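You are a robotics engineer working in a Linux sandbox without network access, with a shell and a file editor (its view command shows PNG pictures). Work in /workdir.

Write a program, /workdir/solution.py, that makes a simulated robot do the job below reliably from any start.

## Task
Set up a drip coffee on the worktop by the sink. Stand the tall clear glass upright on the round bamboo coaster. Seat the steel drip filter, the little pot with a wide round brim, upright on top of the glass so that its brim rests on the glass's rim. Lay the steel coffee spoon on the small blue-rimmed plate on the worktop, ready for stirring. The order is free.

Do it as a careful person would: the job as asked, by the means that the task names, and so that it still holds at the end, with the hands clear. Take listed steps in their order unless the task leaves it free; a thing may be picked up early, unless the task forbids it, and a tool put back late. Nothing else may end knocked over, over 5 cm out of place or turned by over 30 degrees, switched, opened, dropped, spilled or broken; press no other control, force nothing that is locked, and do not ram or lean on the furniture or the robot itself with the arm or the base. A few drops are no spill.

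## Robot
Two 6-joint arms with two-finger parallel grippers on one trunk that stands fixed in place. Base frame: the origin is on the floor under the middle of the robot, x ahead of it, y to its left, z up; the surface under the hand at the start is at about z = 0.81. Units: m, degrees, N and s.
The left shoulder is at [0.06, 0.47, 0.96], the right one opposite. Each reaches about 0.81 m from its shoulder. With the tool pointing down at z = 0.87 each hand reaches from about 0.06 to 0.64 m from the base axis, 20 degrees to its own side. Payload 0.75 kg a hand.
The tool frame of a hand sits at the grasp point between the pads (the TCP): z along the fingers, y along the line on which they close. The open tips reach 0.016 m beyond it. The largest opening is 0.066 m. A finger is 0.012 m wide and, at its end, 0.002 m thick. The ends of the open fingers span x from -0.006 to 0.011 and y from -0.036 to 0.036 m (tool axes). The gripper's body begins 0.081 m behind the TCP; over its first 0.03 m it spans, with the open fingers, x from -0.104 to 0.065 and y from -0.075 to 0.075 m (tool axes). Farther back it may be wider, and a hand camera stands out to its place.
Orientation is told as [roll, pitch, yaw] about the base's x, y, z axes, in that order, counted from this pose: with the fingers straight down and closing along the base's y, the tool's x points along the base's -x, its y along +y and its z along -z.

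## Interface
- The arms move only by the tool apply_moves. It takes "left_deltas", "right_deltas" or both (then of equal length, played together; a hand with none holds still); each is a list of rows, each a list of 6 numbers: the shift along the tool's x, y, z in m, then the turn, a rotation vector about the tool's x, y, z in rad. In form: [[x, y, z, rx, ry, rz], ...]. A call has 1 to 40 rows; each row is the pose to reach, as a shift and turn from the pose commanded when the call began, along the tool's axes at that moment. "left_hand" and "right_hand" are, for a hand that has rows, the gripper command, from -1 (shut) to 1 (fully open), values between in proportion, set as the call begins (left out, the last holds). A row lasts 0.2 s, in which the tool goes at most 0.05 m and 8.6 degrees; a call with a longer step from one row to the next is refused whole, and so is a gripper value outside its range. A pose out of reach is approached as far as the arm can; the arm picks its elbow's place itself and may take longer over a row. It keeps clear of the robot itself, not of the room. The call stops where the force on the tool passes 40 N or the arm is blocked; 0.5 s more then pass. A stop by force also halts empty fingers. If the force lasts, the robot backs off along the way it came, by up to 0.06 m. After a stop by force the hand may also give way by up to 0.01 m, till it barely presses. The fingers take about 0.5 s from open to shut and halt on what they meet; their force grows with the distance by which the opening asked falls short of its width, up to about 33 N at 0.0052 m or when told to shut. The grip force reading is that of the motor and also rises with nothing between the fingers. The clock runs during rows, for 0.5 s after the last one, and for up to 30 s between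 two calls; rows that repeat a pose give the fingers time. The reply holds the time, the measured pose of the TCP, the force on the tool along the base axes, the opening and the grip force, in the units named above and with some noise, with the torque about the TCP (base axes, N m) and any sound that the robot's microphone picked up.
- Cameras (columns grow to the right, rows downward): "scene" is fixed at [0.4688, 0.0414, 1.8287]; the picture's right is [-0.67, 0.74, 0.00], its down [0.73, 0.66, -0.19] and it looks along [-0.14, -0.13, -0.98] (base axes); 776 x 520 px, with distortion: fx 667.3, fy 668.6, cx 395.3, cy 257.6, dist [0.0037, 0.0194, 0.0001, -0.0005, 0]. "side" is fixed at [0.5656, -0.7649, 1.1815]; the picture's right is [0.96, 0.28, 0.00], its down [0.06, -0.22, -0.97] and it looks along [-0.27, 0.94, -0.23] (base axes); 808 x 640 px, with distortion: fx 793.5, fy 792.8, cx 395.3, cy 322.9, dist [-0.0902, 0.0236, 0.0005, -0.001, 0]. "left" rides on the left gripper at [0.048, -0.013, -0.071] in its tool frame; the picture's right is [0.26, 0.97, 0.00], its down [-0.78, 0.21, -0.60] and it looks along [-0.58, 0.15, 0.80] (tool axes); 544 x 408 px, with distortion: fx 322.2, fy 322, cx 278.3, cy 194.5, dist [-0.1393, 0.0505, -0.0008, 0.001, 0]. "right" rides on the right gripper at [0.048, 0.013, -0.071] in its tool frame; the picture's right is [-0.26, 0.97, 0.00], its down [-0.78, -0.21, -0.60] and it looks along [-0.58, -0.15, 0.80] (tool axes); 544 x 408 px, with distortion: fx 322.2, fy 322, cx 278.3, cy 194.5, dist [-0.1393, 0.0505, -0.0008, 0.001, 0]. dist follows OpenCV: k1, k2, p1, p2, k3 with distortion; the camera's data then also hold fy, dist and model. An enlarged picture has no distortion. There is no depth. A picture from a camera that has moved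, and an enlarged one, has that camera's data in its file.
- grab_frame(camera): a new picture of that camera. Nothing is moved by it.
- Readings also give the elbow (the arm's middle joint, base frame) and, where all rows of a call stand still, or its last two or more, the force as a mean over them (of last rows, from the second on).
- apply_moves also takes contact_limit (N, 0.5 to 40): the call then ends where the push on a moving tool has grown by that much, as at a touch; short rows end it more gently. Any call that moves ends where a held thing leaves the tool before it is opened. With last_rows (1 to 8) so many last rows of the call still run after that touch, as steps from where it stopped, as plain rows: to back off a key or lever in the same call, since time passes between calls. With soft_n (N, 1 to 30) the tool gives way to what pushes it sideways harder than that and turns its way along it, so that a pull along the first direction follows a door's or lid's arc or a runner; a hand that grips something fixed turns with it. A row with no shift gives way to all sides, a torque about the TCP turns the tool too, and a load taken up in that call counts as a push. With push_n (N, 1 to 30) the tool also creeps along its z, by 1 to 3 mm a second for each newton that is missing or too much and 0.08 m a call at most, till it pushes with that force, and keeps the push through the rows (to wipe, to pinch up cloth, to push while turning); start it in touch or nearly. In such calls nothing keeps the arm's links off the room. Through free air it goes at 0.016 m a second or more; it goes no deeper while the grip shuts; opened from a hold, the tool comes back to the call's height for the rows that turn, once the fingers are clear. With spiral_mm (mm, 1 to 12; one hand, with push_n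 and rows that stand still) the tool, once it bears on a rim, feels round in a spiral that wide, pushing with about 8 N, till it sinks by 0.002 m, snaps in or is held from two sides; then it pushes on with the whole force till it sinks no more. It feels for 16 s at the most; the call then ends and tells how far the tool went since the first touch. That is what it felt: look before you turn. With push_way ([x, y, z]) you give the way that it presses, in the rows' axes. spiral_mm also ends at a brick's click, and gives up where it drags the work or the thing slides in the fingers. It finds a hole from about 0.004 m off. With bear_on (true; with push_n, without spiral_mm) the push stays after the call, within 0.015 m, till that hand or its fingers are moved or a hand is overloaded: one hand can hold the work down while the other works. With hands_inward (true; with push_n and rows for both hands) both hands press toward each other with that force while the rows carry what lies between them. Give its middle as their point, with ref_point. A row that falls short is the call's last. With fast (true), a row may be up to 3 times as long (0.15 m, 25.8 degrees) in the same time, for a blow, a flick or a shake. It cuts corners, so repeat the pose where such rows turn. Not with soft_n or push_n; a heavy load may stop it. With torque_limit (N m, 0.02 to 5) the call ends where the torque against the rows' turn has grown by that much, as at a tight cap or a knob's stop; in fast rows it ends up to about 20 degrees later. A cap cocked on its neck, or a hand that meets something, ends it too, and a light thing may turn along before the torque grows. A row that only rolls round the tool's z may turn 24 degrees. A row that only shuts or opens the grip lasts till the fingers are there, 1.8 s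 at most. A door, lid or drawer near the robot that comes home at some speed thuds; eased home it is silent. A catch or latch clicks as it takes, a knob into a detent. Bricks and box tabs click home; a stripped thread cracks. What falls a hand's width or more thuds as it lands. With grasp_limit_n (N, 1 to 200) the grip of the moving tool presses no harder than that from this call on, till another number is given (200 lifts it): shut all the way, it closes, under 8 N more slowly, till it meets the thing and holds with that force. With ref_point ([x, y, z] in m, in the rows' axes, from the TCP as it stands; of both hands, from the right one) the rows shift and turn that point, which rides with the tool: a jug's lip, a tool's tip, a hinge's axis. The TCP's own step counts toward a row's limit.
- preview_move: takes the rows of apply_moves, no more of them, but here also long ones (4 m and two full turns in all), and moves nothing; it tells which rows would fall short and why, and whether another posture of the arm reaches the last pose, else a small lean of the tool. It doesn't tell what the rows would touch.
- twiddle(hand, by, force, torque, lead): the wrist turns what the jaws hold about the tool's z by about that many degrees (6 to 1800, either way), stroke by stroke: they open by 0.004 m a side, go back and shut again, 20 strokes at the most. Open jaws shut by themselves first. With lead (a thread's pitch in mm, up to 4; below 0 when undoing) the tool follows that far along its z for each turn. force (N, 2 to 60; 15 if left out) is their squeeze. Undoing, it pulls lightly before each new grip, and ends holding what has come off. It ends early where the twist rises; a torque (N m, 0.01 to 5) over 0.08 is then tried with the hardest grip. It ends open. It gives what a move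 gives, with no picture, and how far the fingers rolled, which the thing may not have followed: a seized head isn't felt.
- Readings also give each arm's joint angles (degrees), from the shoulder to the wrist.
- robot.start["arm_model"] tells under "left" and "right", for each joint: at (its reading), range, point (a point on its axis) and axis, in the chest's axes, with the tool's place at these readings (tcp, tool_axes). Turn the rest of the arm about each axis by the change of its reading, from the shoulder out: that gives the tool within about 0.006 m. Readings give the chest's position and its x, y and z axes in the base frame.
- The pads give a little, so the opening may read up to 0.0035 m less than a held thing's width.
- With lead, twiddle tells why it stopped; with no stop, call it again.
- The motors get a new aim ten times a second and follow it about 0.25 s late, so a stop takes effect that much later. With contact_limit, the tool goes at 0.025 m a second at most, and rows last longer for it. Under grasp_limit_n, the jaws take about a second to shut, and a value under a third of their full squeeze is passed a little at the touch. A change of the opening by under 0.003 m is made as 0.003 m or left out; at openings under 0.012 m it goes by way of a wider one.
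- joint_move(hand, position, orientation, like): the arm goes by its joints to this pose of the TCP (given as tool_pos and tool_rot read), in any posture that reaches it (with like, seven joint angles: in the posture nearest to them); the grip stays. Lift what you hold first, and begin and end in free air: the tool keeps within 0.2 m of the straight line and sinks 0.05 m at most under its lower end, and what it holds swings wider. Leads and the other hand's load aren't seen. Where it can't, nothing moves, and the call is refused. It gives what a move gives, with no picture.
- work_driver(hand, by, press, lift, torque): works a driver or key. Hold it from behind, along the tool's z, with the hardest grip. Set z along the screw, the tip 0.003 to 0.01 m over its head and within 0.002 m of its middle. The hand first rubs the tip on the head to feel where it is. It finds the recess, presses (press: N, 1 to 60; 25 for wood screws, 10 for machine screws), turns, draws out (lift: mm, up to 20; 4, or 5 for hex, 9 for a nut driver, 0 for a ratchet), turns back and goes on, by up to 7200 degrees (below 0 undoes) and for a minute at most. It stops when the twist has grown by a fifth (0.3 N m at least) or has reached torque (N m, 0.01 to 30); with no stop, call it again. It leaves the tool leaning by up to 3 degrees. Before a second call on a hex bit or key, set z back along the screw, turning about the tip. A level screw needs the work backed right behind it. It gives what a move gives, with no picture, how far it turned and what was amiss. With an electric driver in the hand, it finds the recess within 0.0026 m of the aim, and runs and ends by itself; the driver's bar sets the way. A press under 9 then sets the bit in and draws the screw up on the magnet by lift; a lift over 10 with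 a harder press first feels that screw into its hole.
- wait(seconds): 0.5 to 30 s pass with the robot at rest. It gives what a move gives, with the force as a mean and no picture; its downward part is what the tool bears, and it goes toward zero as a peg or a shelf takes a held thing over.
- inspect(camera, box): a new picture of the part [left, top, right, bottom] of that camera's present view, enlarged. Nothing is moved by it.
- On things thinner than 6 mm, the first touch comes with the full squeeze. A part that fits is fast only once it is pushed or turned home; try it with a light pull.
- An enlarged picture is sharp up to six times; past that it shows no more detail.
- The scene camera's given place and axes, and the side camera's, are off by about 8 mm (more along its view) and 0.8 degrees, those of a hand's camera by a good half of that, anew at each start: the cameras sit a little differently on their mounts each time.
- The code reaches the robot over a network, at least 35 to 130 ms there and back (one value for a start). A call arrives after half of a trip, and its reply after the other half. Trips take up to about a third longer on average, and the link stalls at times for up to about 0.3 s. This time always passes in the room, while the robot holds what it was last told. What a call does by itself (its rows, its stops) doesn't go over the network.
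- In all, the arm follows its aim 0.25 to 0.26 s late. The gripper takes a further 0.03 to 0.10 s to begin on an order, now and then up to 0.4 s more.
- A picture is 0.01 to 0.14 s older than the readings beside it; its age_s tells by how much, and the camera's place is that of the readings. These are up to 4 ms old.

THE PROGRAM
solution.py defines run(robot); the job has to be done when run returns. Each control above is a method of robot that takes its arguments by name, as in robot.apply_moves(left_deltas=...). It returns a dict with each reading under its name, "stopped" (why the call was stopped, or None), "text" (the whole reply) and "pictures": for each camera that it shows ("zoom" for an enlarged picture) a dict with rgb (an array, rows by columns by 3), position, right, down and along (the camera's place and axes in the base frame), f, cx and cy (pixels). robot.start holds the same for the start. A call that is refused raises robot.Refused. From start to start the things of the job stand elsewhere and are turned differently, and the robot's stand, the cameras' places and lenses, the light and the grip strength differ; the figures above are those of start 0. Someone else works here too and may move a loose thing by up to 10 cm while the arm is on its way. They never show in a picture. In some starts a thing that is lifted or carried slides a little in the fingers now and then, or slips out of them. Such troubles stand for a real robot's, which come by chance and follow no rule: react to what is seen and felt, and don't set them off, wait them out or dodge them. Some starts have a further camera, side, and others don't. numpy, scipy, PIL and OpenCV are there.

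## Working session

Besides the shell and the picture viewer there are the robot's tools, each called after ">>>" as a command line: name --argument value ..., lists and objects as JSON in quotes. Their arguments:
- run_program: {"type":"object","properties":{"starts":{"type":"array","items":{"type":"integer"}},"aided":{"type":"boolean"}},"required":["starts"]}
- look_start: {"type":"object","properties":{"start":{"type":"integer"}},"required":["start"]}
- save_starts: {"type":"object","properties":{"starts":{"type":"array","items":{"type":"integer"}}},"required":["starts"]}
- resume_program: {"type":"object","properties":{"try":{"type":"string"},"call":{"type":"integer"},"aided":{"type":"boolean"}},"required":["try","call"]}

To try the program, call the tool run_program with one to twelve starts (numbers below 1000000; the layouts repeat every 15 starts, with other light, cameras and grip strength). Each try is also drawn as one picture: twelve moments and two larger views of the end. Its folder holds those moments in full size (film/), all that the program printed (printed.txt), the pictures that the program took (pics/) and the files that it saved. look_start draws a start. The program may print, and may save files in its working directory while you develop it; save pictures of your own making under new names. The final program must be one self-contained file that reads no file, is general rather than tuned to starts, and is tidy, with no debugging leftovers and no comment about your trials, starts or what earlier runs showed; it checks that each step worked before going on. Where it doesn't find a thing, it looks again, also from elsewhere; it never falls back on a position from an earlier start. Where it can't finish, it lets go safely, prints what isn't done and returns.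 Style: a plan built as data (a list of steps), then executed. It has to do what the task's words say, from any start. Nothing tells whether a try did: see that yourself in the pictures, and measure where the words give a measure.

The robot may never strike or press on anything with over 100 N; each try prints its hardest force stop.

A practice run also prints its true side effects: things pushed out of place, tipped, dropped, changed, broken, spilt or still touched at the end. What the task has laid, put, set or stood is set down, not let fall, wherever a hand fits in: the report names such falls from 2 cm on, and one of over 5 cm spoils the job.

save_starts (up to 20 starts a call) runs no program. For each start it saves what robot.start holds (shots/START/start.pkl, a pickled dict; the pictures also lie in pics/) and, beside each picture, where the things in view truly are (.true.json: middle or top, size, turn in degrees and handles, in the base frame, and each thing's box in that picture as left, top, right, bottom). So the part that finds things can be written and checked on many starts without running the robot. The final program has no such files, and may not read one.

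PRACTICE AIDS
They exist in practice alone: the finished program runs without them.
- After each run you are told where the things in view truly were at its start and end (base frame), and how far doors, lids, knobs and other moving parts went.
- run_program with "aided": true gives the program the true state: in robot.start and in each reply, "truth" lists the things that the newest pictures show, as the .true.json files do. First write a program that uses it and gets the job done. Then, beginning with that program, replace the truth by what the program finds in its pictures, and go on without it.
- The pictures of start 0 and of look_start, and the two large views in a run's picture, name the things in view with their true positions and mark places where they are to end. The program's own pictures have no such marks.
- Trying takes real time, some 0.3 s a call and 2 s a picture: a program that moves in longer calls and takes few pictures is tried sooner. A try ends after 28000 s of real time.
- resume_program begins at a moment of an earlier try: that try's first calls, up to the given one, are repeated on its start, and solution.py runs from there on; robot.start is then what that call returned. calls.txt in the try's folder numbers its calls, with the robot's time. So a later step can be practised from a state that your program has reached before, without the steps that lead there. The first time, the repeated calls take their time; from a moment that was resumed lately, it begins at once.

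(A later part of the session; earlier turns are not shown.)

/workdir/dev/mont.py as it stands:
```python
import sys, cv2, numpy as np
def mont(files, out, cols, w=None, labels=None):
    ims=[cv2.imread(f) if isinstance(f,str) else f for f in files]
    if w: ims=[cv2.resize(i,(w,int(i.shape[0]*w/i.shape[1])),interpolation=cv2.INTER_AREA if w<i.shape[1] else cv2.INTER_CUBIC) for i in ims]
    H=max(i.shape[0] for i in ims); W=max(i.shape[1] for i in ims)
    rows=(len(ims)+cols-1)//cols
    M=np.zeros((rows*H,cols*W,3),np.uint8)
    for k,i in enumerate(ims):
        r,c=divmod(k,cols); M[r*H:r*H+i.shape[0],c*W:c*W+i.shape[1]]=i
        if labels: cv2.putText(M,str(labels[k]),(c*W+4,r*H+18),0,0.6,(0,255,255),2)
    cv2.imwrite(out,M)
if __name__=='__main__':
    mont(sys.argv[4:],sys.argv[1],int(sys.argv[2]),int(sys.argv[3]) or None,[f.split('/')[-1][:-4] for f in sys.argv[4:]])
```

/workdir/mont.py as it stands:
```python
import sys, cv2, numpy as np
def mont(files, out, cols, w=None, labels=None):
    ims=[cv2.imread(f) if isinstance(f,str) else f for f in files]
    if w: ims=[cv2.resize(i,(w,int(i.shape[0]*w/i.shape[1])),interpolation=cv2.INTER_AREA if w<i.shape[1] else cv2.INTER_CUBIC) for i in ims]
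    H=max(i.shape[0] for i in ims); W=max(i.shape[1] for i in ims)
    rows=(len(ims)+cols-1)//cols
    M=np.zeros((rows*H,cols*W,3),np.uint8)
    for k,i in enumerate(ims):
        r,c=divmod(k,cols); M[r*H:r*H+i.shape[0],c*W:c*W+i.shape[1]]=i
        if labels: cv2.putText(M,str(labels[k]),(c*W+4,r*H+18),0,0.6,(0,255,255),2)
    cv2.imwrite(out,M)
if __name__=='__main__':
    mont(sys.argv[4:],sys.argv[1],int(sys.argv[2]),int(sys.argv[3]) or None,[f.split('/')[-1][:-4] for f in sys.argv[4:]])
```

```bash
cd /workdir && cat src/p3_job.py
```

```text
# ---------------------------------------------------------------- choosing a grasp

BITE = {"glass": 0.04, "filter": 0.03, "spoon": 0.012}
ROLL = {"glass": 4.5 * DEG, "filter": -3 * DEG}
CLEARANCE = 0.018
TILTS = np.arange(0, 56, 5) * DEG
YAWS = np.arange(-180, 180, 10) * DEG
Grasp = namedtuple("Grasp", "arm hold pick place")


def holds(name, arm):
    """Ways to hold a thing, as tool poses in its frame, each with a cost.

    The glass and the filter are wider than the jaws. They are pinched by their wall, on the side
    from which the hand's camera sees them whole, and so deep that the flat fingers still fit its curve.
    """
    shape, to_tool = SHAPES[name], DOWN @ frame(-Fingers.tip)
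    for tilt in TILTS:
        if name == "spoon":
            for x, yaw in itertools.product((0.005, -0.012, -0.03), (0, np.pi)):
                tip = frame((x, 0, 0.0015 + 0.005 * np.sin(tilt)), (0, 0, yaw))
                yield tip @ about("y", -tilt) @ to_tool, (tilt / 0.6) ** 2 + 25 * abs(x - 0.005)
        else:
            behind, ahead = np.tan(Fingers.NEAR + tilt), max(np.tan(Fingers.FAR - tilt), 0)
            depth = min(BITE[name] * np.cos(tilt), 0.8 * shape.wall_radius(shape.height) / (behind + ahead))
            z = shape.height - depth
            tip = frame((depth * (behind - ahead) / 4, -arm.outward * (shape.wall_radius(z) - 0.001), z))
            yield tip @ about("x", arm.outward * ROLL[name]) @ about("y", -tilt) @ to_tool, (tilt / 0.4) ** 2


def hand_points():
    """Points on the underside of the hand, in the tool frame."""
    fingers = [Fingers(0.03).corners(back, side) for back in (0.02, 0.04, 0.06, 0.08) for side in (-1, 1)]
    body = itertools.product((-0.03, 0, 0.03), np.linspace(-0.075, 0.075, 7), (-0.081,))
    cameras = itertools.product((-0.104, -0.08, -0.055, 0.048, 0.065), (-0.03, 0, 0.03), (-0.081,))
    return np.vstack([*fingers, list(body), list(cameras)])


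class Relief:
    """How high things stand on the worktop, to keep the hand and its load clear of them."""

    CELL, LOW, TALL, BACK = 0.005, 0.042, 0.25, 0.65

    def __init__(self, view, things):
        self.points, view = grid(self.CELL), view.without(things)
        flat, seen = view.sample(view.rgb, self.points), view.sample(view.clear, self.points) > 0.5
        self.wood, x = seen & is_wood(flat), self.points[..., 0]
        self.edge = x[np.argmax(self.wood.mean(1) > 0.25), 0]
        clutter = seen & ~self.wood & (x > self.edge + 0.01)
        height = np.where(x > self.BACK, clutter * self.TALL, (clutter & ~is_pale(flat)) * self.LOW)
        self.clutter = cv2.morphologyEx(height.astype(np.float32), cv2.MORPH_OPEN, np.ones((3, 3))) + TOP
        self.height = self.clutter

    def furnish(self, things, but):
        """Put the things of the job into the relief, but for the one that is to be moved."""
        self.height = self.clutter.copy()
        for name, pose in things.items():
            if name != but:
                under = np.linalg.norm(self.points[..., :2] - pose[:2, 3], axis=2) < SHAPES[name].radius
                self.height[under] = np.maximum(self.height[under], pose[2, 3] + SHAPES[name].height)

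    def at(self, image, points):
        cells = np.round((points[..., :2] - AREA[0]) / self.CELL).astype(int)
        return image[np.clip(cells[..., 0], 0, image.shape[0] - 1), np.clip(cells[..., 1], 0, image.shape[1] - 1)]

    def highest(self, points, margin):
        """The highest top within `margin` of each point."""
        size = 2 * int(round(margin / self.CELL)) + 1
        return self.at(cv2.dilate(self.height, cv2.getStructuringElement(cv2.MORPH_ELLIPSE, (size, size))), points)

    def crowding(self, tools):
        """A cost for tool poses that bring the hand near to things."""
        points = apply(tools, hand_points())
        near, close = ((self.highest(points, margin) + margin / 2 - points[..., 2]).max(-1) for margin in (0.03, 0.01))
        return 1.5 * (near > 0) + 12 * (close > 0) + 20 * np.maximum(close, 0)

    def blindness(self, cameras):
        """A cost for camera poses that would see little of the wood."""
        rays = np.array([[x, y, 1] for x in np.linspace(-0.7, 0.7, 7) for y in np.linspace(-0.55, 0.1, 5)])
        eyes = cameras[..., None, :3, 3]
        rays = apply(cameras, rays) - eyes
        hits = eyes + rays * (eyes[..., 2:] - TOP) / np.maximum(-rays[..., 2:], 0.01)
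        useful = self.at(self.wood, hits) & (np.linalg.norm(hits - eyes, axis=-1) < 0.5)
        useful &= ((hits[..., :2] > AREA[0]) & (hits[..., :2] < AREA[1])).all(-1)
        return 6 * np.maximum(0.45 - useful.mean(-1), 0)


def best_turn(arm, hold, poses, relief):
    """Of some poses of a held thing, the one that suits the arm best, and its cost."""
    tools = poses @ hold
    raised = lifted(tools, 0.025)
    cost = arm.strain(raised) + relief.crowding(tools) + relief.blindness(raised @ arm.mount)
    return poses[np.argmin(cost)], cost.min()


def turned(pose):
    return frame(pose[:3, 3]) @ about("z", YAWS)


def choose_grasp(arms, name, pose, goal, relief):
    """The arm and hold that serve both where the thing is and where it is to go."""
    options = []
    for arm in arms:
        for hold, cost in holds(name, arm):
            pick, pick_cost = best_turn(arm, hold, pose[None] if name == "spoon" else turned(pose), relief)
            place, place_cost = best_turn(arm, hold, turned(goal), relief)
            options.append((cost + pick_cost + place_cost, Grasp(arm, hold, pick, place)))
    cost, grasp = min(options, key=lambda option: option[0])
    if not np.isfinite(cost):
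        raise Setback(f"no arm reaches both the {name} and its place")
    return grasp


def choose_route(arm, name, hold, start, end, relief):
    """Poses of a carried thing from above `start` to above `end`: low, and round things rather than over them."""
    shape = SHAPES[name]
    foot = line((-0.075, 0, 0), (0.075, 0, 0), 9)[:, :3] if name == "spoon" else circle(shape.radius, 0, 12)
    points = np.vstack([foot, foot / 2, apply(hold, hand_points())])
    a, b, share = start[:3, 3] * [1, 1, 0], end[:3, 3] * [1, 1, 0], np.linspace(0, 1, 31)[:, None]
    swerves = np.array([[x, y, 0] for x, y in itertools.product(np.linspace(-0.12, 0.12, 9), repeat=2)])
    tracks = a + share * (b - a) + 4 * share * (1 - share) * swerves[:, None]
    walked = np.cumsum(np.linalg.norm(np.diff(tracks, axis=1, prepend=tracks[:, :1]), axis=2), axis=1)
    turn, options = yaw_of(np.linalg.inv(start) @ end), []
    for turn in (turn, turn - 2 * np.pi * np.sign(turn)):
        poses = frame(tracks, (yaw_of(start) + share * turn) * [0, 0, 1])
        swept = apply(poses, points)
        needed = (relief.highest(swept, 0.015) - swept[..., 2]).max(-1)
        needed[:, [0, -1]] = np.maximum(needed[:, [0, -1]], [start[2, 3] - CLEARANCE, end[2, 3]])
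        poses[..., 2, 3] = (needed[:, None] - 2 * np.abs(walked[:, None] - walked[..., None])).max(-1) + CLEARANCE
        risk = 60 * (poses[..., 2, 3] - TOP) + 10 * (tracks[..., 0] < relief.edge + 0.04)
        cost = np.minimum(arm.strain(poses @ hold), 50).max(1) + 10 * (1 + risk).mean(1) * walked[:, -1] + abs(turn)
        options.append((cost.min(), poses[np.argmin(cost)]))
    return min(options, key=lambda option: option[0])[1]


def choose_post(arm, aim, busy, relief):
    """A tool pose from which the idle hand's camera sees `aim` from the side, clear of the busy arm's points."""
    cameras = []
    for distance, bearing in itertools.product(np.arange(0.28, 0.56, 0.04), np.arange(50, 141, 10) * DEG * arm.outward):
        height = max(aim[2] + 0.62 * distance, 1.12)
        cameras.append(facing(np.r_[aim[:2] + distance * np.array([np.cos(bearing), np.sin(bearing)]), height], aim))
    cameras = np.array(cameras)
    tools, eyes = cameras @ np.linalg.inv(arm.mount), cameras[:, :3, 3]
    apart = np.linalg.norm(arm.skeleton(tools)[:, :, None] - busy.reshape(-1, 3), axis=-1).min((1, 2))
    sights = aim + np.linspace(0.25, 0.7, 8)[:, None] * (eyes - aim)[:, None]
    blocked = (relief.highest(sights, 0.03) > sights[..., 2] - 0.02).any(1)
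    cost = arm.strain(tools) + relief.blindness(cameras) + 8 * np.linalg.norm(eyes - aim, axis=1) + 2 * blocked
    cost += (np.maximum(0.28 - apart, 0) / 0.03) ** 2 + 20 * (eyes[:, 0] > relief.BACK - 0.08)
    return tools[np.argmin(cost)]


# ---------------------------------------------------------------- the job

Load = namedtuple("Load", "name arm origin")


class Job:
    SAFE_HEIGHT, JAWS, EMPTY, ATTEMPTS = 1.04, 0.034, 0.0008, 10
    FOUND = {"plate": 0.3, "coaster": 0.2, "filter": 0.25, "glass": 0.15, "spoon": 0.4}
    SEEN = {"plate": 0.35, "coaster": 0.3, "filter": 0.3, "glass": 0.22, "spoon": 0.3}
    CENTRED = {"glass": 0.012, "filter": 0.007, "spoon": 0.03}
    TRUST = {"glass": 0.75, "filter": 0.4, "spoon": 0.5}

    def __init__(self, robot):
        self.robot = robot
        self.arms = [Arm(robot, side) for side in ("left", "right")]
        for arm in self.arms:
            arm.fit_mount(View(robot.start["pictures"][arm.side]))
        self.scene = View(robot.start["pictures"]["scene"])
        self.grain, self.relief = Grain(), None
        self.things, self.laid, self.tries = {}, set(), Counter()
        self.load = self.hold = self.watcher = self.sight = None

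    # ------------------------------------------------------------ looking

    def new_scene(self):
        return View(self.robot.grab_frame(camera="scene")["pictures"]["scene"]).placed(self.scene.pose)

    def enlarged(self, camera, view, things):
        """A new, enlarged picture of the part of a view that shows some things."""
        pixels = np.vstack([view.project(view.contour(name, pose)) for name, pose in things.items()])
        size = np.array(view.rgb.shape[1::-1])
        half = np.minimum(np.maximum(0.7 * np.ptp(pixels, axis=0), size / 10), size / 2)
        middle = np.clip((pixels.min(0) + pixels.max(0)) / 2, half, size - half)
        box = [int(value) for value in (*(middle - half), *(middle + half))]
        zoom = View(self.robot.inspect(camera=camera, box=box)["pictures"]["zoom"])
        return zoom.placed(view.pose @ np.linalg.inv(view.told) @ zoom.told)

    def idle(self):
        return [arm for arm in self.arms if self.load is None or arm is not self.load.arm]

    def park(self):
        for arm in self.idle():
            if arm.miss(arm.home) > 0.05:
                arm.travel(arm.home, self.SAFE_HEIGHT, opening=WIDE)

    def calibrate(self):
        """Set the scene camera's height by the size at which it shows the plate and the coaster."""
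        self.park()
        self.scene, errors = self.new_scene(), []
        for name in ("plate", "coaster"):
            pose, confidence = find(self.scene, name)
            if confidence > self.FOUND[name]:
                view = self.enlarged("scene", self.scene, {name: pose})
                errors.append(view.fit(SHAPES[name], pose, [0.003, 0.003, 0.012, 0, 0, 0], draws=1200)[0][2, 3] - TOP)
        self.scene = self.scene.placed(lifted(self.scene.pose, -np.mean(errors or [0])))
        self.grain.learn(self.scene)

    def outlooks(self):
        """One view of the worktop after another, each with the name of its camera."""
        yield "scene", self.scene
        yield "scene", self.new_scene()
        for arm in self.idle():
            for x, y in ((0.45, 0.2), (0.55, 0.05), (0.4, 0.05)):
                arm.travel(frame((x, y * arm.outward, 1.08)) @ about("y", -0.3) @ DOWN, self.SAFE_HEIGHT, opening=WIDE)
                yield arm.side, arm.look(self.grain)
            self.park()

    def search(self, name, others):
        """The pose of a thing that may be anywhere on the worktop but where the others are."""
        for camera, view in self.outlooks():
            pose, confidence = find(view.without(others), name)
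            note("search " + camera, name, pose, confidence)
            if confidence > self.FOUND[name]:
                pose, score = self.enlarged(camera, view, {name: pose}).fit_standing(name, pose, 0.002)
                note("found", name, pose, score)
                if score > self.SEEN[name]:
                    self.park()
                    return pose
        print(f"The {name} is not to be seen.")
        return None

    def resting(self, step):
        """The pose of a step's thing if it still lies where it was set, else None."""
        name, pose = step.thing, self.goal(step)
        view = self.enlarged("scene", self.scene, {name: pose, step.onto: self.things[step.onto]})
        pose, score = find_near(view, name, pose, SHAPES[step.onto].radius / 2)
        if name == "filter":
            pose, score = view.fit(SHAPES[name], pose, [0.002, 0.002, 0, 0.03, 0.03, 0])
        note("still", name, pose, score, view=view)
        return pose if score > self.SEEN[name] else None

    def survey(self, plan):
        """Find all things anew; those that were set on others are first looked for there."""
        self.park()
        self.scene, found = self.new_scene(), {}
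        for step in reversed(plan):
            if step.thing not in found and step.thing in self.laid:
                pose = self.resting(step)
                if pose is None:
                    self.laid.remove(step.thing)
                else:
                    found[step.thing] = pose
            if step.thing in found:
                found[step.onto] = self.things[step.onto]
        for name in SHAPES:
            pose = None if name in found else self.search(name, found)
            if pose is not None:
                found[name] = pose
        self.things = found
        self.laid &= set(found)
        self.grain.learn(self.scene.without(found))
        self.relief = Relief(self.scene, found)

    def goal(self, step):
        return frame(self.things[step.onto][:3, 3] + [0, 0, SEAT[step.thing]])

    def is_done(self, step):
        if step.thing not in self.laid or step.onto not in self.things:
            return False
        pose = self.things[step.thing]
        return gap(pose, self.goal(step)) < self.CENTRED[step.thing] and lean_of(pose) < 2.5 * DEG

    def watch(self, name, expected, tolerance):
        """The pose of a standing thing as the watching hand sees it; it must be about as expected."""
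        view = self.enlarged(self.watcher.side, self.sight, {name: expected})
        if self.load:
            view = view.without({self.load.name: self.held()})
        pose, score = view.fit_standing(name, expected, tolerance / 5)
        note("confirm", name, pose, score, view=view, arm=self.watcher)
        if score < 0.7 * self.SEEN[name] or gap(pose, expected) > tolerance:
            raise Setback(f"the {name} is not where it was seen")
        return pose

    def watch_load(self):
        """The pose of the held thing as the watching hand sees it, or None."""
        name = self.load.name
        view = self.enlarged(self.watcher.side, self.sight, {name: self.held()})
        swings = [(0, 0)] + [(x, y) for x in (-0.07, 0.07) for y in (-0.07, 0.07) if name == "glass"]
        spread = [0.003, 0.003, 0.003, 0.04, 0.04, 0] if name == "glass" else [0.002, 0.002, 0.001, 0.01, 0.01, 0]
        fits = [view.fit(SHAPES[name], self.swung((x, y, 0)), spread, self.pinch(), draws=600) for x, y in swings]
        pose, score = max(fits, key=lambda fit: fit[1])
        note("watch held", name, pose, score, view=view)
        return pose if score > self.SEEN[name] else None

    # ------------------------------------------------------------ handling

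    def pick(self, name, grasp):
        arm, pose = grasp.arm, grasp.pick
        arm.travel(backed(pose @ grasp.hold, BITE[name] + 0.05), self.SAFE_HEIGHT, opening=self.JAWS)
        for distance in (BITE[name] + 0.015, 0):
            view = arm.look(self.grain)
            pose, score = view.fit_standing(name, pose, 0.003)
            note("pick sees", name, pose, score, view=view, arm=arm)
            if score < self.SEEN[name]:
                raise Setback(f"the {name} is not where it was seen")
            if distance:
                arm.settle(backed(pose @ grasp.hold, distance), 0.003)
        if name == "spoon":
            arm.settle(backed(pose @ grasp.hold, 0.005), 0.002)
            arm.go_straight(pose @ grasp.hold, 0.006, touching=True)
        else:
            arm.go_straight(pose @ grasp.hold, 0.008)
            arm.settle(pose @ grasp.hold, 0.0025)
        note("at grasp", name, arm.tool() @ np.linalg.inv(grasp.hold), arm.miss(pose @ grasp.hold))
        self.load, self.hold = Load(name, arm, pose), grasp.hold
        arm.grip(0)
        note("shut", name, arm.tool() @ np.linalg.inv(grasp.hold), arm.opening)
        arm.go_straight(lifted(pose, CLEARANCE) @ grasp.hold, 0.008)
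        self.check_hold()

    def held(self):
        return self.load.arm.tool() @ np.linalg.inv(self.hold)

    def pinch(self):
        """Where the fingertips are, in the frame of the held thing."""
        return apply(self.hold, Fingers.tip[None])[0]

    def swung(self, turn):
        """The pose of the held thing if it had swung in the fingers."""
        return self.held() @ frame(self.pinch(), turn) @ frame(-self.pinch())

    def check_hold(self, upward=None):
        """See in the hand's camera how the thing sits in the fingers now; its axis may be known."""
        name, arm, _ = self.load
        if arm.opening < self.EMPTY:
            raise Setback(f"the {name} is not in the fingers")
        view, guess = arm.look(self.grain), self.held()
        if name == "spoon":
            fits = [view.fit(SHAPES[name], guess, [0.004, 0.0005, 0.002, 0, 0.08, 0.02], self.pinch(), draws=600)]
        else:
            view, spread, fits = view.uncovered(), [0.003, 0.001, 0.003, 0.04, 0.06, 0], []
            if upward is not None:
                guess, spread[3:5] = self.swung(np.cross([0, 0, 1], upward @ guess[:3, :3])), [0.005, 0.005]
            for slide in np.arange(0, BITE[name], 0.007):
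                pose, score = view.fit(Pinched(SHAPES[name]), guess @ frame((0, 0, -slide)), spread,
                                       self.pinch() + [0, 0, slide], draws=600)
                fits.append((pose, score - 0.02 * (slide > 0)))
        pose, score = max(fits, key=lambda fit: fit[1])
        note("held", name, pose, np.r_[score, arm.opening, (np.linalg.inv(self.held()) @ pose)[2, 3], turn_of(np.linalg.inv(self.held()) @ pose) / DEG], view=view, arm=arm)
        self.hold = np.linalg.inv(pose if score > self.SEEN[name] else guess) @ arm.tool()

    def carry(self, place):
        """Take the load to just above a place, with a look at it every hand's width."""
        name, arm, _ = self.load
        route = choose_route(arm, name, self.hold, self.held(), place, self.relief)
        note("route", name, route[15], np.round(route[::3, 2, 3] - TOP, 3))
        length = np.linalg.norm(np.diff(route[:, :3, 3], axis=0), axis=1).sum()
        for leg in np.array_split(route, int(length / 0.14) + 1):
            arm.glide(between(arm.tool(), leg[0] @ self.hold) + list(leg[1:] @ self.hold), 0.018)
            self.check_hold()

    def align(self, step, place, target):
        """Bring the load just over its place, by what both hands' cameras see; returns the refined place.

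        `target` is the pose of the thing under it as the watching hand sees it.
        """
        arm = self.load.arm
        for above in (0.013, 0.009):
            arm.settle(lifted(place, above) @ self.hold, 0.002)
            seen = self.watch_load()
            self.check_hold(seen[:3, 2] if seen is not None and step.thing == "glass" else None)
            if seen is not None:
                error = (seen[:3, 3] - target[:3, 3]) - (self.held()[:3, 3] - self.things[step.onto][:3, 3])
                place = frame(self.goal(step)[:3, 3] - self.TRUST[step.thing] * error * [1, 1, 0], (0, 0, yaw_of(place)))
        return place

    def lower(self, place):
        """Lower the load till it bears on what is under it."""
        name, arm, _ = self.load
        if gap(self.held(), place) > 0.0015:
            arm.settle(lifted(place, 0.008) @ self.hold, 0.0015)
        for depth in (0.001, 0.004):
            arm.go_straight(lifted(place, -depth) @ self.hold, 0.005, touching=True)
            note("down", name, self.held(), depth)
            if self.held()[2, 3] < place[2, 3] + 0.0015:
                break

    def release(self):
        name, arm, _ = self.load
        arm.grip(self.JAWS)
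        self.load = None
        arm.go_straight(backed(arm.tool(), BITE[name] + 0.03), 0.012)

    def put_back(self):
        """Set the load down where it was taken from."""
        name, arm, origin = self.load
        if arm.opening > self.EMPTY:
            self.check_hold()
            if gap(self.held(), origin) > 0.015:
                self.carry(origin)
            self.lower(frame((*self.held()[:2, 3], origin[2, 3]), (0, 0, yaw_of(self.held()))))
        self.release()

    def perform(self, step):
        name = step.thing
        self.relief.furnish(self.things, but=name)
        grasp = choose_grasp(self.arms, name, self.things[name], self.goal(step), self.relief)
        arm, self.watcher, place = grasp.arm, self.arms[grasp.arm is self.arms[0]], grasp.place
        note("grasp " + arm.side, name, grasp.pick, np.round([yaw_of(grasp.pick) / DEG, yaw_of(grasp.place) / DEG, 180 - lean_of(grasp.hold) / DEG, grasp.hold[1, 3], arm.slack(grasp.pick @ grasp.hold), arm.slack(grasp.place @ grasp.hold)], 3))
        route = choose_route(arm, name, grasp.hold, grasp.pick, place, self.relief) @ grasp.hold
        busy = arm.skeleton(np.concatenate([route, lifted(route[[0, -1]], 0.12)]))
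        post = choose_post(self.watcher, place[:3, 3] + [0, 0, 0.02], busy, self.relief)
        self.watcher.travel(post, self.SAFE_HEIGHT, opening=WIDE)
        self.sight = self.watcher.look(self.grain)
        target = self.watch(step.onto, self.things[step.onto], 0.018)
        self.pick(name, grasp)
        self.watch(step.onto, target, 0.009)
        self.carry(place)
        self.watch(step.onto, target, 0.009)
        self.lower(self.align(step, place, target))
        self.laid.add(name)
        self.release()

    def next_step(self, plan):
        """Of the steps that are open and can be begun, the one that has been tried least."""
        open_steps = [step for step in plan if not self.is_done(step)]
        ready = [step for step in open_steps if step.thing in self.things and step.onto in self.things
                 and step.onto not in [other.thing for other in open_steps]]
        return min(ready, key=lambda step: self.tries[step] // 2, default=None)

    def advance(self, plan, may_begin):
        """Free the hands, look at the worktop and do one more step; False where none is begun."""
        if self.load:
            self.put_back()
        if self.relief is None:
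            self.calibrate()
        self.survey(plan)
        step = self.next_step(plan)
        if step is None or not may_begin:
            return False
        self.tries[step] += 1
        self.perform(step)
        return True

    def execute(self, plan):
        for attempt in range(self.ATTEMPTS + 3):
            try:
                if not self.advance(plan, attempt < self.ATTEMPTS):
                    break
            except (Setback, self.robot.Refused) as setback:
                print("Setback:", setback)
        for step in plan:
            print(f"{step.thing} on the {step.onto}:", "done" if self.is_done(step) else "NOT done")


def run(robot):
    Job(robot).execute(PLAN)
```

```bash
cd /workdir && cat src/dev_tail.py; cat dev/bench.py; cat runs/011_start10/printed.txt | cut -c1-260 | tail -60; ls runs/011_start10 runs/011_start10/dbg
```

```text
# ---- development only
import pickle as _pk, os as _os, time as _time, traceback as _tb
_S = {"log": [], "truth": {}, "n": 0, "clock": 0}
_N = {'tall glass': 'glass', 'bamboo coaster': 'coaster', 'drip coffee filter': 'filter', 'coffee spoon': 'spoon', 'small plate': 'plate'}


class _Spy:
    def __init__(self, robot):
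        self._r, self.start, self.Refused = robot, robot.start, robot.Refused
        self._keep("start", {}, robot.start)

    def _keep(self, name, k, r):
        _S["log"].append((name, k, {a: b for a, b in r.items() if a != "pictures"}))
        _S["clock"] = r.get("clock", _S["clock"])
        for t in r.get("truth", []):
            if t["name"] in _N and t["centre"][1] > -0.45:
                n = _N[t["name"]]
                old = _S["truth"].get(n)
                if old and n != _S.get("held") and np.linalg.norm(np.subtract(old[0]["centre"], t["centre"])) > 0.004:
                    print("   >> MOVED", n, "call", len(_S["log"]) - 1, name, old[0]["centre"], "->", t["centre"], "tilt", t["tilt"], "last seen at call", old[1] - 1)
                _S["truth"][n] = (t, len(_S["log"]))
        if r.get("stopped") or "sound" in r.get("text", "") or "heard" in r.get("text", ""):
            print("   !! call", len(_S["log"]) - 1, name, [l[:150] for l in r["text"].split("\n") if not l.startswith(("left", "right", "chest", "truth", "clock"))], _S.get("held"), _S["truth"].get(_S.get("held"), [{}])[0].get("centre"))

    def __getattr__(self, name):
        def call(**k):
            r = getattr(self._r, name)(**k)
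            self._keep(name, k, r)
            return r
        return call


def note(what, name, pose, value, view=None, arm=None):
    t, at = _S["truth"].get(name, (None, 0))
    up = pose[:3, 2]
    np.set_printoptions(suppress=True, linewidth=200)
    if what == "at grasp":
        _S["held"] = name
    if what in ("still", "found"):
        _S["held"] = None
    mid = pose[:3, 3] + up * SHAPES[name].height / 2
    s = f"[{len(_S['log']) - 1:3d} {_S['clock']:5.1f}s] {what:11s} {name:7s} {np.round(mid * 1000, 1)} lean {np.round(up[:2] / DEG, 1)} v={np.round(value, 4)}"
    if t is not None and len(_S["log"]) - at < 1:
        s += f" | -true {np.round((mid - t['centre']) * 1000, 1)} tilt {t['tilt']}"
    if arm is not None:
        s += f" | sh {np.round(arm.shift * 1000, 1)} tw {np.round(turn_of(arm.twist) / DEG, 1)}"
    if view is not None:
        job = _S.get("job")
        _S.setdefault("cases", []).append(dict(what=what, name=name, pose=pose, value=value, call=len(_S["log"]) - 1, view_pose=view.pose,
            clear=np.packbits(view.clear > 0.5), truth=t if len(_S["log"]) - at < 1 else None, things=dict(job.things),
            tool=arm.tool() if arm else None, opening=arm.opening if arm else None, side=arm.side if arm else None,
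            held=job.held() if job.load else None, load_tool=job.load.arm.tool() if job.load else None))
        _S["n"] += 1
        im = np.clip(view.rgb[..., ::-1] * (0.6 + 0.4 * view.clear[..., None]), 0, 255).astype(np.uint8).copy()
        for u in view.project(apply(pose, SHAPES[name].outline(view.eye(pose))[:, :3])):
            if np.abs(u).max() < 3000:
                cv2.circle(im, tuple(np.round(u * 8).astype(int)), 8, (0, 255, 255), -1, cv2.LINE_AA, 3)
        _os.makedirs("dbg", exist_ok=True)
        cv2.imwrite(f"dbg/{len(_S['log']) - 1:03d}_{what.replace(' ', '')}_{name}.jpg", im)
    print(s)


_run = run
_init = Job.__init__


def _job_init(self, robot):
    _S["job"] = self
    _init(self, robot)


Job.__init__ = _job_init


def run(robot):
    try:
        _run(_Spy(robot))
    except Exception:
        _tb.print_exc()
        print(_tb.format_exc())
    print("." * 1500)
    _pk.dump(_S.get("cases", []), open("cases.pkl", "wb"))
    if not hasattr(robot, "replay"):
        _pk.dump(_S["log"], open("log.pkl", "wb"))
import sys,pickle,os,numpy as np,cv2
sys.path.insert(0,'/workdir/dev')
from sol import *
np.set_printoptions(suppress=True,linewidth=220,precision=1)
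import glob,json
def pictures(run):
    calls=[l.split() for l in open(f'/workdir/runs/{run}/calls.txt') if l[0].isdigit()]
    idx=[int(c[0]) for c in calls if c[3] in('grab_frame','inspect')]
    files=[f for f in sorted(glob.glob(f'/workdir/runs/{run}/pics/*.png'),key=lambda f:int(os.path.basename(f).split('_')[0])) if not os.path.basename(f).startswith('000')]
    assert len(idx)==len(files),(len(idx),len(files))
    return dict(zip(idx,files))
def pic(f):
    d=json.load(open(f[:-4]+'.json')); d['rgb']=cv2.imread(f)[...,::-1]; return d
def load(run):
    p=f'/workdir/runs/{run}/cases.pkl'
    if not os.path.exists(p): p=f'/workdir/dev/rp/{run}/cases.pkl'
    cases=pickle.load(open(p,'rb')); P=pictures(run)
    for c in cases:
        c['file']=P[max(i for i in P if i<=c['call'])]; c['run']=run
    return P,cases
def view_of(c,masked=True):
    v=View(pic(c['file'])).placed(c['view_pose'])
    if masked: v.clear=np.unpackbits(c['clear'])[:v.clear.size].reshape(v.clear.shape).astype(np.float32)
    return v
def draw(view,name,pose,path,col=(0,255,255),im=None):
    if im is None: im=np.clip(view.rgb[...,::-1]*(0.6+0.4*view.clear[...,None]),0,255).astype(np.uint8).copy()
    for u in view.project(view.contour(name,pose)):
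        if np.abs(u).max()<3000: cv2.circle(im,tuple(np.round(u*8).astype(int)),8,col,-1,cv2.LINE_AA,3)
    if path: cv2.imwrite(path,im)
    return im
def err(name,pose,t):
    if t is None: return 'no truth'
    mid=pose[:3,3]+pose[:3,2]*SHAPES[name].height/2
    return f"-true {(mid-t['centre'])*1000} lean {pose[:2,2]/DEG} |{lean_of(pose)/DEG:.1f}| true {t['tilt']}"
[ 24  38.0s] route       glass   [ 468.7 -115.5  885.5] lean [0. 0.] v=[0.018 0.018 0.018 0.018 0.018 0.018 0.018 0.024 0.024 0.024 0.024] | -true [-78.3  34.5   6.5] tilt 4
[ 26  42.0s] held        glass   [ 469.9 -115.4  882.8] lean [-1.7 -0.3] v=[ 0.4218  0.003   0.0007 -1.0571 -0.4992  0.    ] | -true [ 1.9  9.6 -1.2] tilt 1 | sh [-5.5 13.9 -4.3] tw [-2.3 -2.1 -0.6]
[ 28  46.9s] held        glass   [325.8 -88.8 894.8] lean [-0.4 -1.4] v=[ 0.4886  0.003   0.0006  0.0751 -0.2281  0.    ] | -true [ 0.8  8.2 -0.2] tilt 2 | sh [-5.2 12.8 -3.3] tw [-1.4 -2.5 -0.1]
[ 29  46.9s] confirm     coaster [327.4 -89.5 813. ] lean [0. 0.] v=0.6525 | -true [-2.6  7.5  0. ] tilt 0 | sh [-4.9 11.  -2. ] tw [1.2 0.4 2.6]
[ 31  49.5s] watch held  glass   [325.9 -85.6 890.9] lean [ 0.5 -0.4] v=0.3607 | -true [-1.1 10.4  2.9] tilt 1
[ 32  49.5s] held        glass   [328.4 -88.3 888. ] lean [ 0.2 -0.6] v=[ 0.4806  0.003  -0.0004  0.3731 -0.1215 -0.001 ] | -true [ 1.4  7.7 -1. ] tilt 1 | sh [-5.2 12.9 -3.4] tw [-1.4 -2.5 -0.1]
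[ 34  53.5s] watch held  glass   [327.6 -88.8 885. ] lean [ 1.1 -0. ] v=0.3916 | -true [-1.4 11.2  3. ] tilt 1
[ 35  53.5s] held        glass   [329.9 -92.5 881.1] lean [0.4 0.1] v=[ 0.4774  0.003   0.0001  0.1252 -0.1309 -0.0009] | -true [ 1.9  7.5 -0.9] tilt 1 | sh [-4.9 12.7 -3.1] tw [-1.4 -2.5 -0.1]
[ 36  57.7s] down        glass   [329.6 -92.2 873.4] lean [ 0.1 -0.3] v=0.001 | -true [ 1.6  7.8 -0.6] tilt 1
[ 42  74.0s] still       glass   [322.8 -99.6 873.5] lean [0. 0.] v=0.4725 | -true [-4.2 -0.6 -0.5] tilt 0
[ 42  74.0s] search scene plate   [531.3  30.4 821.5] lean [0. 0.] v=0.7149 | -true [-4.7 10.4  0.5] tilt 0
[ 43  74.0s] found       plate   [531.6  30.  821.5] lean [0. 0.] v=0.7832 | -true [-4.4 10.   0.5] tilt 0
[ 43  74.0s] search scene filter  [349.6  48.6 843. ] lean [0. 0.] v=0.7492 | -true [-3.4  9.6  0. ] tilt 0
[ 44  74.0s] found       filter  [349.1  47.1 843. ] lean [0. 0.] v=0.6961 | -true [-3.9  8.1  0. ] tilt 0
[ 44  74.0s] search scene spoon   [391.4 181.4 815. ] lean [-0.  0.] v=0.7925 | -true [-5.6 10.4 -0. ] tilt 0
[ 45  74.0s] found       spoon   [391.7 180.5 815. ] lean [-0.  0.] v=0.8122 | -true [-5.3  9.5 -0. ] tilt 0
[ 45  74.0s] grasp left  spoon   [391.7 180.5 815. ] lean [-0.  0.] v=[-179.542  -40.      20.       0.       0.069    0.044] | -true [-5.3  9.5 -0. ] tilt 0
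[ 48  83.1s] confirm     plate   [530.7  30.1 821.5] lean [0. 0.] v=0.8444 | -true [-5.3 10.1  0.5] tilt 0 | sh [-0.7 11.7 -3. ] tw [-2.7 -2.4 -2.2]
[ 51  96.4s] pick sees   spoon   [390.8 181.  815. ] lean [0. 0.] v=0.7913 | -true [-6.2 10.  -0. ] tilt 0 | sh [-3.8 12.  -0.4] tw [ 1.8 -0.4  2.3]
[ 53  98.5s] pick sees   spoon   [390.9 181.  815. ] lean [0. 0.] v=0.7702 | -true [-6.1 10.  -0. ] tilt 0 | sh [-3.9 12.2 -0.7] tw [ 1.8 -0.3  2.2]
[ 55 101.6s] at grasp    spoon   [391.1 180.3 816.9] lean [-0.3  0.3] v=0.0022 | -true [-5.9  9.3  1.9] tilt 0
[ 56 103.4s] shut        spoon   [390.8 180.7 816. ] lean [-0.2  0.2] v=0.0057 | -true [-6.2  9.7  1. ] tilt 0
[ 58 104.8s] held        spoon   [391.8 179.8 831.2] lean [-0.2 -0.5] v=[ 0.6224  0.0057 -0.0018  0.      0.0972  0.2784] | -true [-6.2  9.8 -0.8] tilt 1 | sh [-3.7 12.3 -0.7] tw [ 1.8 -0.4  2.2]
[ 59 104.8s] confirm     plate   [530.8  30.  821.5] lean [0. 0.] v=0.8446 | -true [-5.2 10.   0.5] tilt 0 | sh [-0.7 11.7 -3. ] tw [-2.7 -2.4 -2.2]
[ 59 104.8s] route       spoon   [431.7 164.9 833. ] lean [0. 0.] v=[0.018 0.018 0.018 0.018 0.018 0.018 0.023 0.041 0.041 0.041 0.041] | -true [33.7 -5.1  0. ] tilt 0
[ 61 111.1s] held        spoon   [430.3 163.8 833. ] lean [1.2 1. ] v=[ 0.541   0.0057 -0.0007  0.     -0.2114 -0.1165] | -true [-4.7  8.8 -1. ] tilt 2 | sh [-6.1 12.5 -1.4] tw [1.3 0.7 2.1]
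[ 63 118.9s] held        spoon   [533.6  30.3 854. ] lean [-0.6  1.5] v=[ 0.6349  0.0057 -0.0012  0.     -0.9797 -0.1727] | -true [-2.4 11.3 -3. ] tilt 1 | sh [-4.4 12.  -1.8] tw [0.5 0.5 2.3]
[ 64 118.9s] confirm     plate   [530.8  29.6 821.5] lean [0. 0.] v=0.7441 | -true [-5.2  9.6  0.5] tilt 0 | sh [-0.7 11.7 -3. ] tw [-2.7 -2.4 -2.2]
[ 66 120.9s] watch held  spoon   [532.2  35.4 848.1] lean [ 0.4 -0.6] v=0.4532 | -true [-2.8 15.4 -2.9] tilt 1
[ 67 120.9s] held        spoon   [532.7  30.7 848.1] lean [-0.5 -0. ] v=[ 0.641   0.0057 -0.0002 -0.     -0.2642 -0.0157] | -true [-2.3 10.7 -2.9] tilt 1 | sh [-4.1 12.1 -1.5] tw [0.5 0.4 2.4]
[ 69 122.6s] watch held  spoon   [529.8  29.7 845.9] lean [ 1.8 -0.6] v=0.487 | -true [-3.2 12.7 -1.1] tilt 1
[ 70 122.6s] held        spoon   [530.9  27.4 844.2] lean [0.2 0.4] v=[ 0.6274  0.0057 -0.0001  0.     -0.2729 -0.0067] | -true [-2.1 10.4 -2.8] tilt 1 | sh [-4.2 12.  -1.4] tw [0.6 0.4 2.4]
[ 72 126.0s] down        spoon   [531.   27.9 834.8] lean [0.1 0. ] v=0.001 | -true [-2.  10.9 -3.2] tilt 1
[ 78 142.6s] still       spoon   [514.7  36.6 835. ] lean [-0. -0.] v=0.5869 | -true [-6.3 10.6  5. ] tilt 6
[ 79 142.6s] still       glass   [322.8 -99.6 873.5] lean [0. 0.] v=0.4721 | -true [-4.2 -0.6 -0.5] tilt 0
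[ 79 142.6s] search scene filter  [349.6  48.6 843. ] lean [0. 0.] v=0.7489 | -true [-3.4  9.6  0. ] tilt 0
[ 80 142.6s] found       filter  [349.1  47.2 843. ] lean [0. 0.] v=0.6952 | -true [-3.9  8.2  0. ] tilt 0
[ 80 142.6s] grasp right filter  [349.1  47.2 843. ] lean [0. 0.] v=[60.    50.    20.215  0.03   0.08   0.169] | -true [-3.9  8.2  0. ] tilt 0
[ 83 151.4s] confirm     glass   [327.9 -92.  873.5] lean [0. 0.] v=0.4356 | -true [ 0.9  7.  -0.5] tilt 0 | sh [-4.4  7.3 -1.5] tw [ 0.3 -0.3  2.8]
[ 85 160.0s] pick sees   filter  [348.9  48.3 843. ] lean [0. 0.] v=0.7094 | -true [-4.1  9.3  0. ] tilt 0 | sh [-7.3 14.2 -3.6] tw [-0.9 -2.7 -0.8]
[ 87 162.3s] pick sees   filter  [348.8  48.4 843. ] lean [0. 0.] v=0.6897 | -true [-4.2  9.4  0. ] tilt 0 | sh [-7.3 14.7 -3.9] tw [-0.9 -2.9 -0.7]
[ 88 165.6s] at grasp    filter  [347.8  48.5 844.8] lean [ 0.1 -0.1] v=0.002 | -true [-5.2  9.5  1.8] tilt 0
[ 89 167.4s] shut        filter  [349.5  49.6 845.6] lean [-0.4 -0.3] v=0.0035 | -true [-1.5  8.6  2.6] tilt 1
[ 91 168.8s] held        filter  [344.6  48.  853.8] lean [ 3.8 -4.9] v=[ 0.5063  0.0027 -0.0048  5.8797 -2.5387  0.    ] | -true [-4.4  9.  -0.2] tilt 6 | sh [-8.3 14.6 -3.9] tw [-1.  -2.9 -0.6]
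[ 92 168.8s] confirm     glass   [328.  -91.8 873.5] lean [0. 0.] v=0.3876 | -true [ 1.   7.2 -0.5] tilt 0 | sh [-4.4  7.3 -1.5] tw [ 0.3 -0.3  2.8]
[ 92 168.8s] route       filter  [332.6  35.6 902.2] lean [0. 0.] v=[0.018 0.018 0.018 0.018 0.034 0.059 0.094 0.139 0.139 0.139 0.139] | -true [-16.4  -3.4  47.2] tilt 6
[ 94 173.0s] held        filter  [333.   38.8 905.2] lean [-0.5 -1. ] v=[ 0.5038  0.0024 -0.      0.0022 -0.1468  0.    ] | -true [-4.   8.8  0.2] tilt 1 | sh [-7.  15.3 -1.9] tw [-0.4 -3.5 -1. ]
[ 96 178.2s] held        filter  [327.1 -99.5 984.6] lean [-0.2  0.1] v=[ 0.5314  0.0024 -0.      0.0452 -0.0991  0.    ] | -true [-2.9  8.5  0.6] tilt 0 | sh [-2.8 14.3 -0.8] tw [-0.8 -3.4 -1.1]
[ 97 178.2s] confirm     glass   [326.9 -92.2 873.5] lean [0. 0.] v=0.4497 | -true [-0.1  6.8 -0.5] tilt 0 | sh [-4.4  7.3 -1.5] tw [ 0.3 -0.3  2.8]
[101 183.4s] watch held  filter  [322.8 -98.5 972.3] lean [0.2 0.3] v=0.4611 | -true [-2.2  9.5  1.3] tilt 0
[102 183.4s] held        filter  [322.6 -99.5 971.5] lean [0.3 0.1] v=[ 0.5268  0.0024 -0.0001  0.07   -0.0028  0.    ] | -true [-2.4  8.5  0.5] tilt 0 | sh [-2.9 14.2 -0.8] tw [-0.8 -3.4 -0.9]
[104 186.5s] watch held  filter  [324.6 -95.9 969.8] lean [0.1 0.1] v=0.4602 | -true [-2.4 10.1  1.8] tilt 0
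[105 186.5s] held        filter  [324.5 -96.9 968.7] lean [-0.1 -0.1] v=[ 0.5445  0.0024  0.      0.0295 -0.008   0.    ] | -true [-2.5  9.1  0.7] tilt 0 | sh [-2.9 14.4 -0.7] tw [-0.7 -3.4 -0.9]
[106 190.1s] down        filter  [324.9 -97.5 960.5] lean [-0.4 -0.1] v=0.001 | -true [-2.1  8.5  0.5] tilt 0
[112 204.5s] still       filter  [325.9 -98.9 960. ] lean [ 0.4 -0.5] v=0.7596 | -true [-2.1  7.1 -0. ] tilt 0
[113 204.5s] still       spoon   [515.9  35.5 835. ] lean [0. 0.] v=0.5607 | -true [-5.1  9.5  5. ] tilt 6
glass on the coaster: done
spoon on the plate: done
filter on the glass: done
....................................................................................................................................................................................................................................................................
runs/011_start10:
calls.txt
cases.pkl
dbg
film
film.png
pics
printed.txt
solution.py

runs/011_start10/dbg:
014_confirm_coaster.jpg
016_picksees_glass.jpg
018_picksees_glass.jpg
023_held_glass.jpg
024_confirm_coaster.jpg
026_held_glass.jpg
028_held_glass.jpg
029_confirm_coaster.jpg
031_watchheld_glass.jpg
032_held_glass.jpg
034_watchheld_glass.jpg
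035_held_glass.jpg
042_still_glass.jpg
048_confirm_plate.jpg
051_picksees_spoon.jpg
053_picksees_spoon.jpg
058_held_spoon.jpg
059_confirm_plate.jpg
061_held_spoon.jpg
063_held_spoon.jpg
064_confirm_plate.jpg
066_watchheld_spoon.jpg
067_held_spoon.jpg
069_watchheld_spoon.jpg
070_held_spoon.jpg
078_still_spoon.jpg
079_still_glass.jpg
083_confirm_glass.jpg
085_picksees_filter.jpg
087_picksees_filter.jpg
091_held_filter.jpg
092_confirm_glass.jpg
094_held_filter.jpg
096_held_filter.jpg
097_confirm_glass.jpg
101_watchheld_filter.jpg
102_held_filter.jpg
104_watchheld_filter.jpg
105_held_filter.jpg
112_still_filter.jpg
113_still_spoon.jpg
```

```bash
cd /workdir && python dev/mont.py v/m.png 3 620 runs/011_start10/dbg/042_still_glass.jpg runs/011_start10/dbg/083_confirm_glass.jpg runs/011_start10/dbg/096_held_filter.jpg runs/011_start10/dbg/104_watchheld_filter.jpg runs/011_start10/dbg/105_held_filter.jpg runs/011_start10/dbg/112_still_filter.jpg; cat runs/011_start4/printed.txt | cut -c1-230 | tail -28
```

```text
[ 77 122.4s] down        spoon   [561.8  74.8 834.7] lean [-0.7 -0.2] v=0.001 | -true [27.8 19.8 -1.3] tilt 3
[ 83 139.1s] still       spoon   [561.3  75.5 835. ] lean [-0. -0.] v=0.4887 | -true [26.3 20.5 -0. ] tilt 5
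[ 84 139.1s] still       glass   [324.3 -73.6 873.5] lean [0. 0.] v=0.4479 | -true [23.3 17.4 -0.5] tilt 0
[ 84 139.1s] search scene filter  [378.6  79.3 843. ] lean [0. 0.] v=0.618 | -true [25.6 21.3  0. ] tilt 0
[ 85 139.1s] found       filter  [378.9  76.  843. ] lean [0. 0.] v=0.6311 | -true [25.9 18.   0. ] tilt 0
[ 85 139.1s] grasp right filter  [378.9  76.  843. ] lean [0. 0.] v=[60.    60.    25.168  0.03   0.071  0.182] | -true [25.9 18.   0. ] tilt 0
[ 88 147.6s] confirm     glass   [329.2 -76.4 873.5] lean [0. 0.] v=0.3887 | -true [28.2 14.6 -0.5] tilt 0 | sh [26.8 15.3  4. ] tw [ 0.3 -1.5  1.3]
[ 90 156.7s] pick sees   filter  [379.2  78.  843. ] lean [0. 0.] v=0.6733 | -true [26.2 20.   0. ] tilt 0 | sh [32.5 11.4 -5.1] tw [-1.   1.7  0.6]
[ 92 159.3s] pick sees   filter  [379.2  78.1 843. ] lean [0. 0.] v=0.5825 | -true [26.2 20.1  0. ] tilt 0 | sh [32.9 11.1 -4.8] tw [-1.2  1.7  0.4]
[ 93 162.7s] at grasp    filter  [378.4  77.8 842.8] lean [0. 0.] v=0.001 | -true [25.4 19.8 -0.2] tilt 0
[ 94 164.8s] shut        filter  [378.7  78.6 843. ] lean [ 0.1 -0.1] v=0.005 | -true [27.7 18.6 -0. ] tilt 1
[ 96 166.2s] held        filter  [377.5  79.2 856.3] lean [-0.5 -0.3] v=[ 0.5196  0.005  -0.0015 -0.4511 -0.633   0.    ] | -true [26.5 20.2 -1.7] tilt 0 | sh [32.7 11.1 -4.6] tw [-1.   1.8  0.5]
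[ 97 166.2s] confirm     glass   [329.2 -76.  873.5] lean [0. 0.] v=0.3546 | -true [28.2 15.  -0.5] tilt 0 | sh [26.8 15.3  4. ] tw [ 0.3 -1.5  1.3]
[ 97 166.2s] route       filter  [381.   62.9 877.3] lean [0. 0.] v=[0.018 0.018 0.018 0.018 0.018 0.034 0.072 0.12  0.139 0.139 0.139] | -true [30.   3.9 18.3] tilt 0
[ 99 169.9s] held        filter  [380.6  65.2 876.9] lean [ 0.  -0.6] v=[ 0.5257  0.005   0.0001  0.0044 -0.0283  0.    ] | -true [26.6 21.2 -2.1] tilt 0 | sh [32.5 11.9 -5.7] tw [-0.9  1.8  0.5]
[101 175.6s] held        filter  [324.5 -73.8 980.2] lean [-0.2 -0.6] v=[ 0.4928  0.005   0.0002 -0.0528 -0.0475 -0.    ] | -true [27.5 20.2 -5.8] tilt 0 | sh [32.1 11.2 -9.6] tw [-0.4  1.9  0.5]
[102 175.6s] confirm     glass   [328.1 -74.7 873.5] lean [0. 0.] v=0.4635 | -true [27.1 16.3 -0.5] tilt 0 | sh [26.8 15.3  4. ] tw [ 0.3 -1.5  1.3]
[105 179.6s] watch held  filter  [325.4 -79.5 976.3] lean [-0.6  0.8] v=0.3858 | -true [29.4 14.5 -0.7] tilt 1
[106 179.6s] held        filter  [323.5 -73.5 971.4] lean [-0.2  0.1] v=[ 0.4894  0.005   0.      0.0362 -0.0243 -0.    ] | -true [27.5 20.5 -5.6] tilt 1 | sh [32.1 11.6 -9.8] tw [-0.4  1.9  0.5]
[108 181.9s] watch held  filter  [326.3 -76.8 974.6] lean [-0.7  0.5] v=0.3897 | -true [29.3 15.2 -0.4] tilt 1
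[109 181.9s] held        filter  [325.4 -72.  969.2] lean [-0.1 -0.3] v=[ 0.4823  0.005  -0.      0.0036 -0.0109  0.    ] | -true [28.4 20.  -6.8] tilt 1 | sh [ 32.7  11.  -10. ] tw [-0.3  2.   0.5]
[110 184.7s] down        filter  [325.8 -73.9 958.1] lean [0.3 0.2] v=0.001 | -true [28.8 20.1 -6.9] tilt 1
[116 200.0s] still       filter  [321.3 -78.3 960. ] lean [-1.2 -1.2] v=0.6637 | -true [24.3 16.7 -0. ] tilt 0
[117 200.0s] still       spoon   [559.3  76.8 835. ] lean [0. 0.] v=0.4598 | -true [24.3 21.8 -0. ] tilt 5
glass on the coaster: done
spoon on the plate: done
filter on the glass: done
......................................................................................................................................................................................................................................
```

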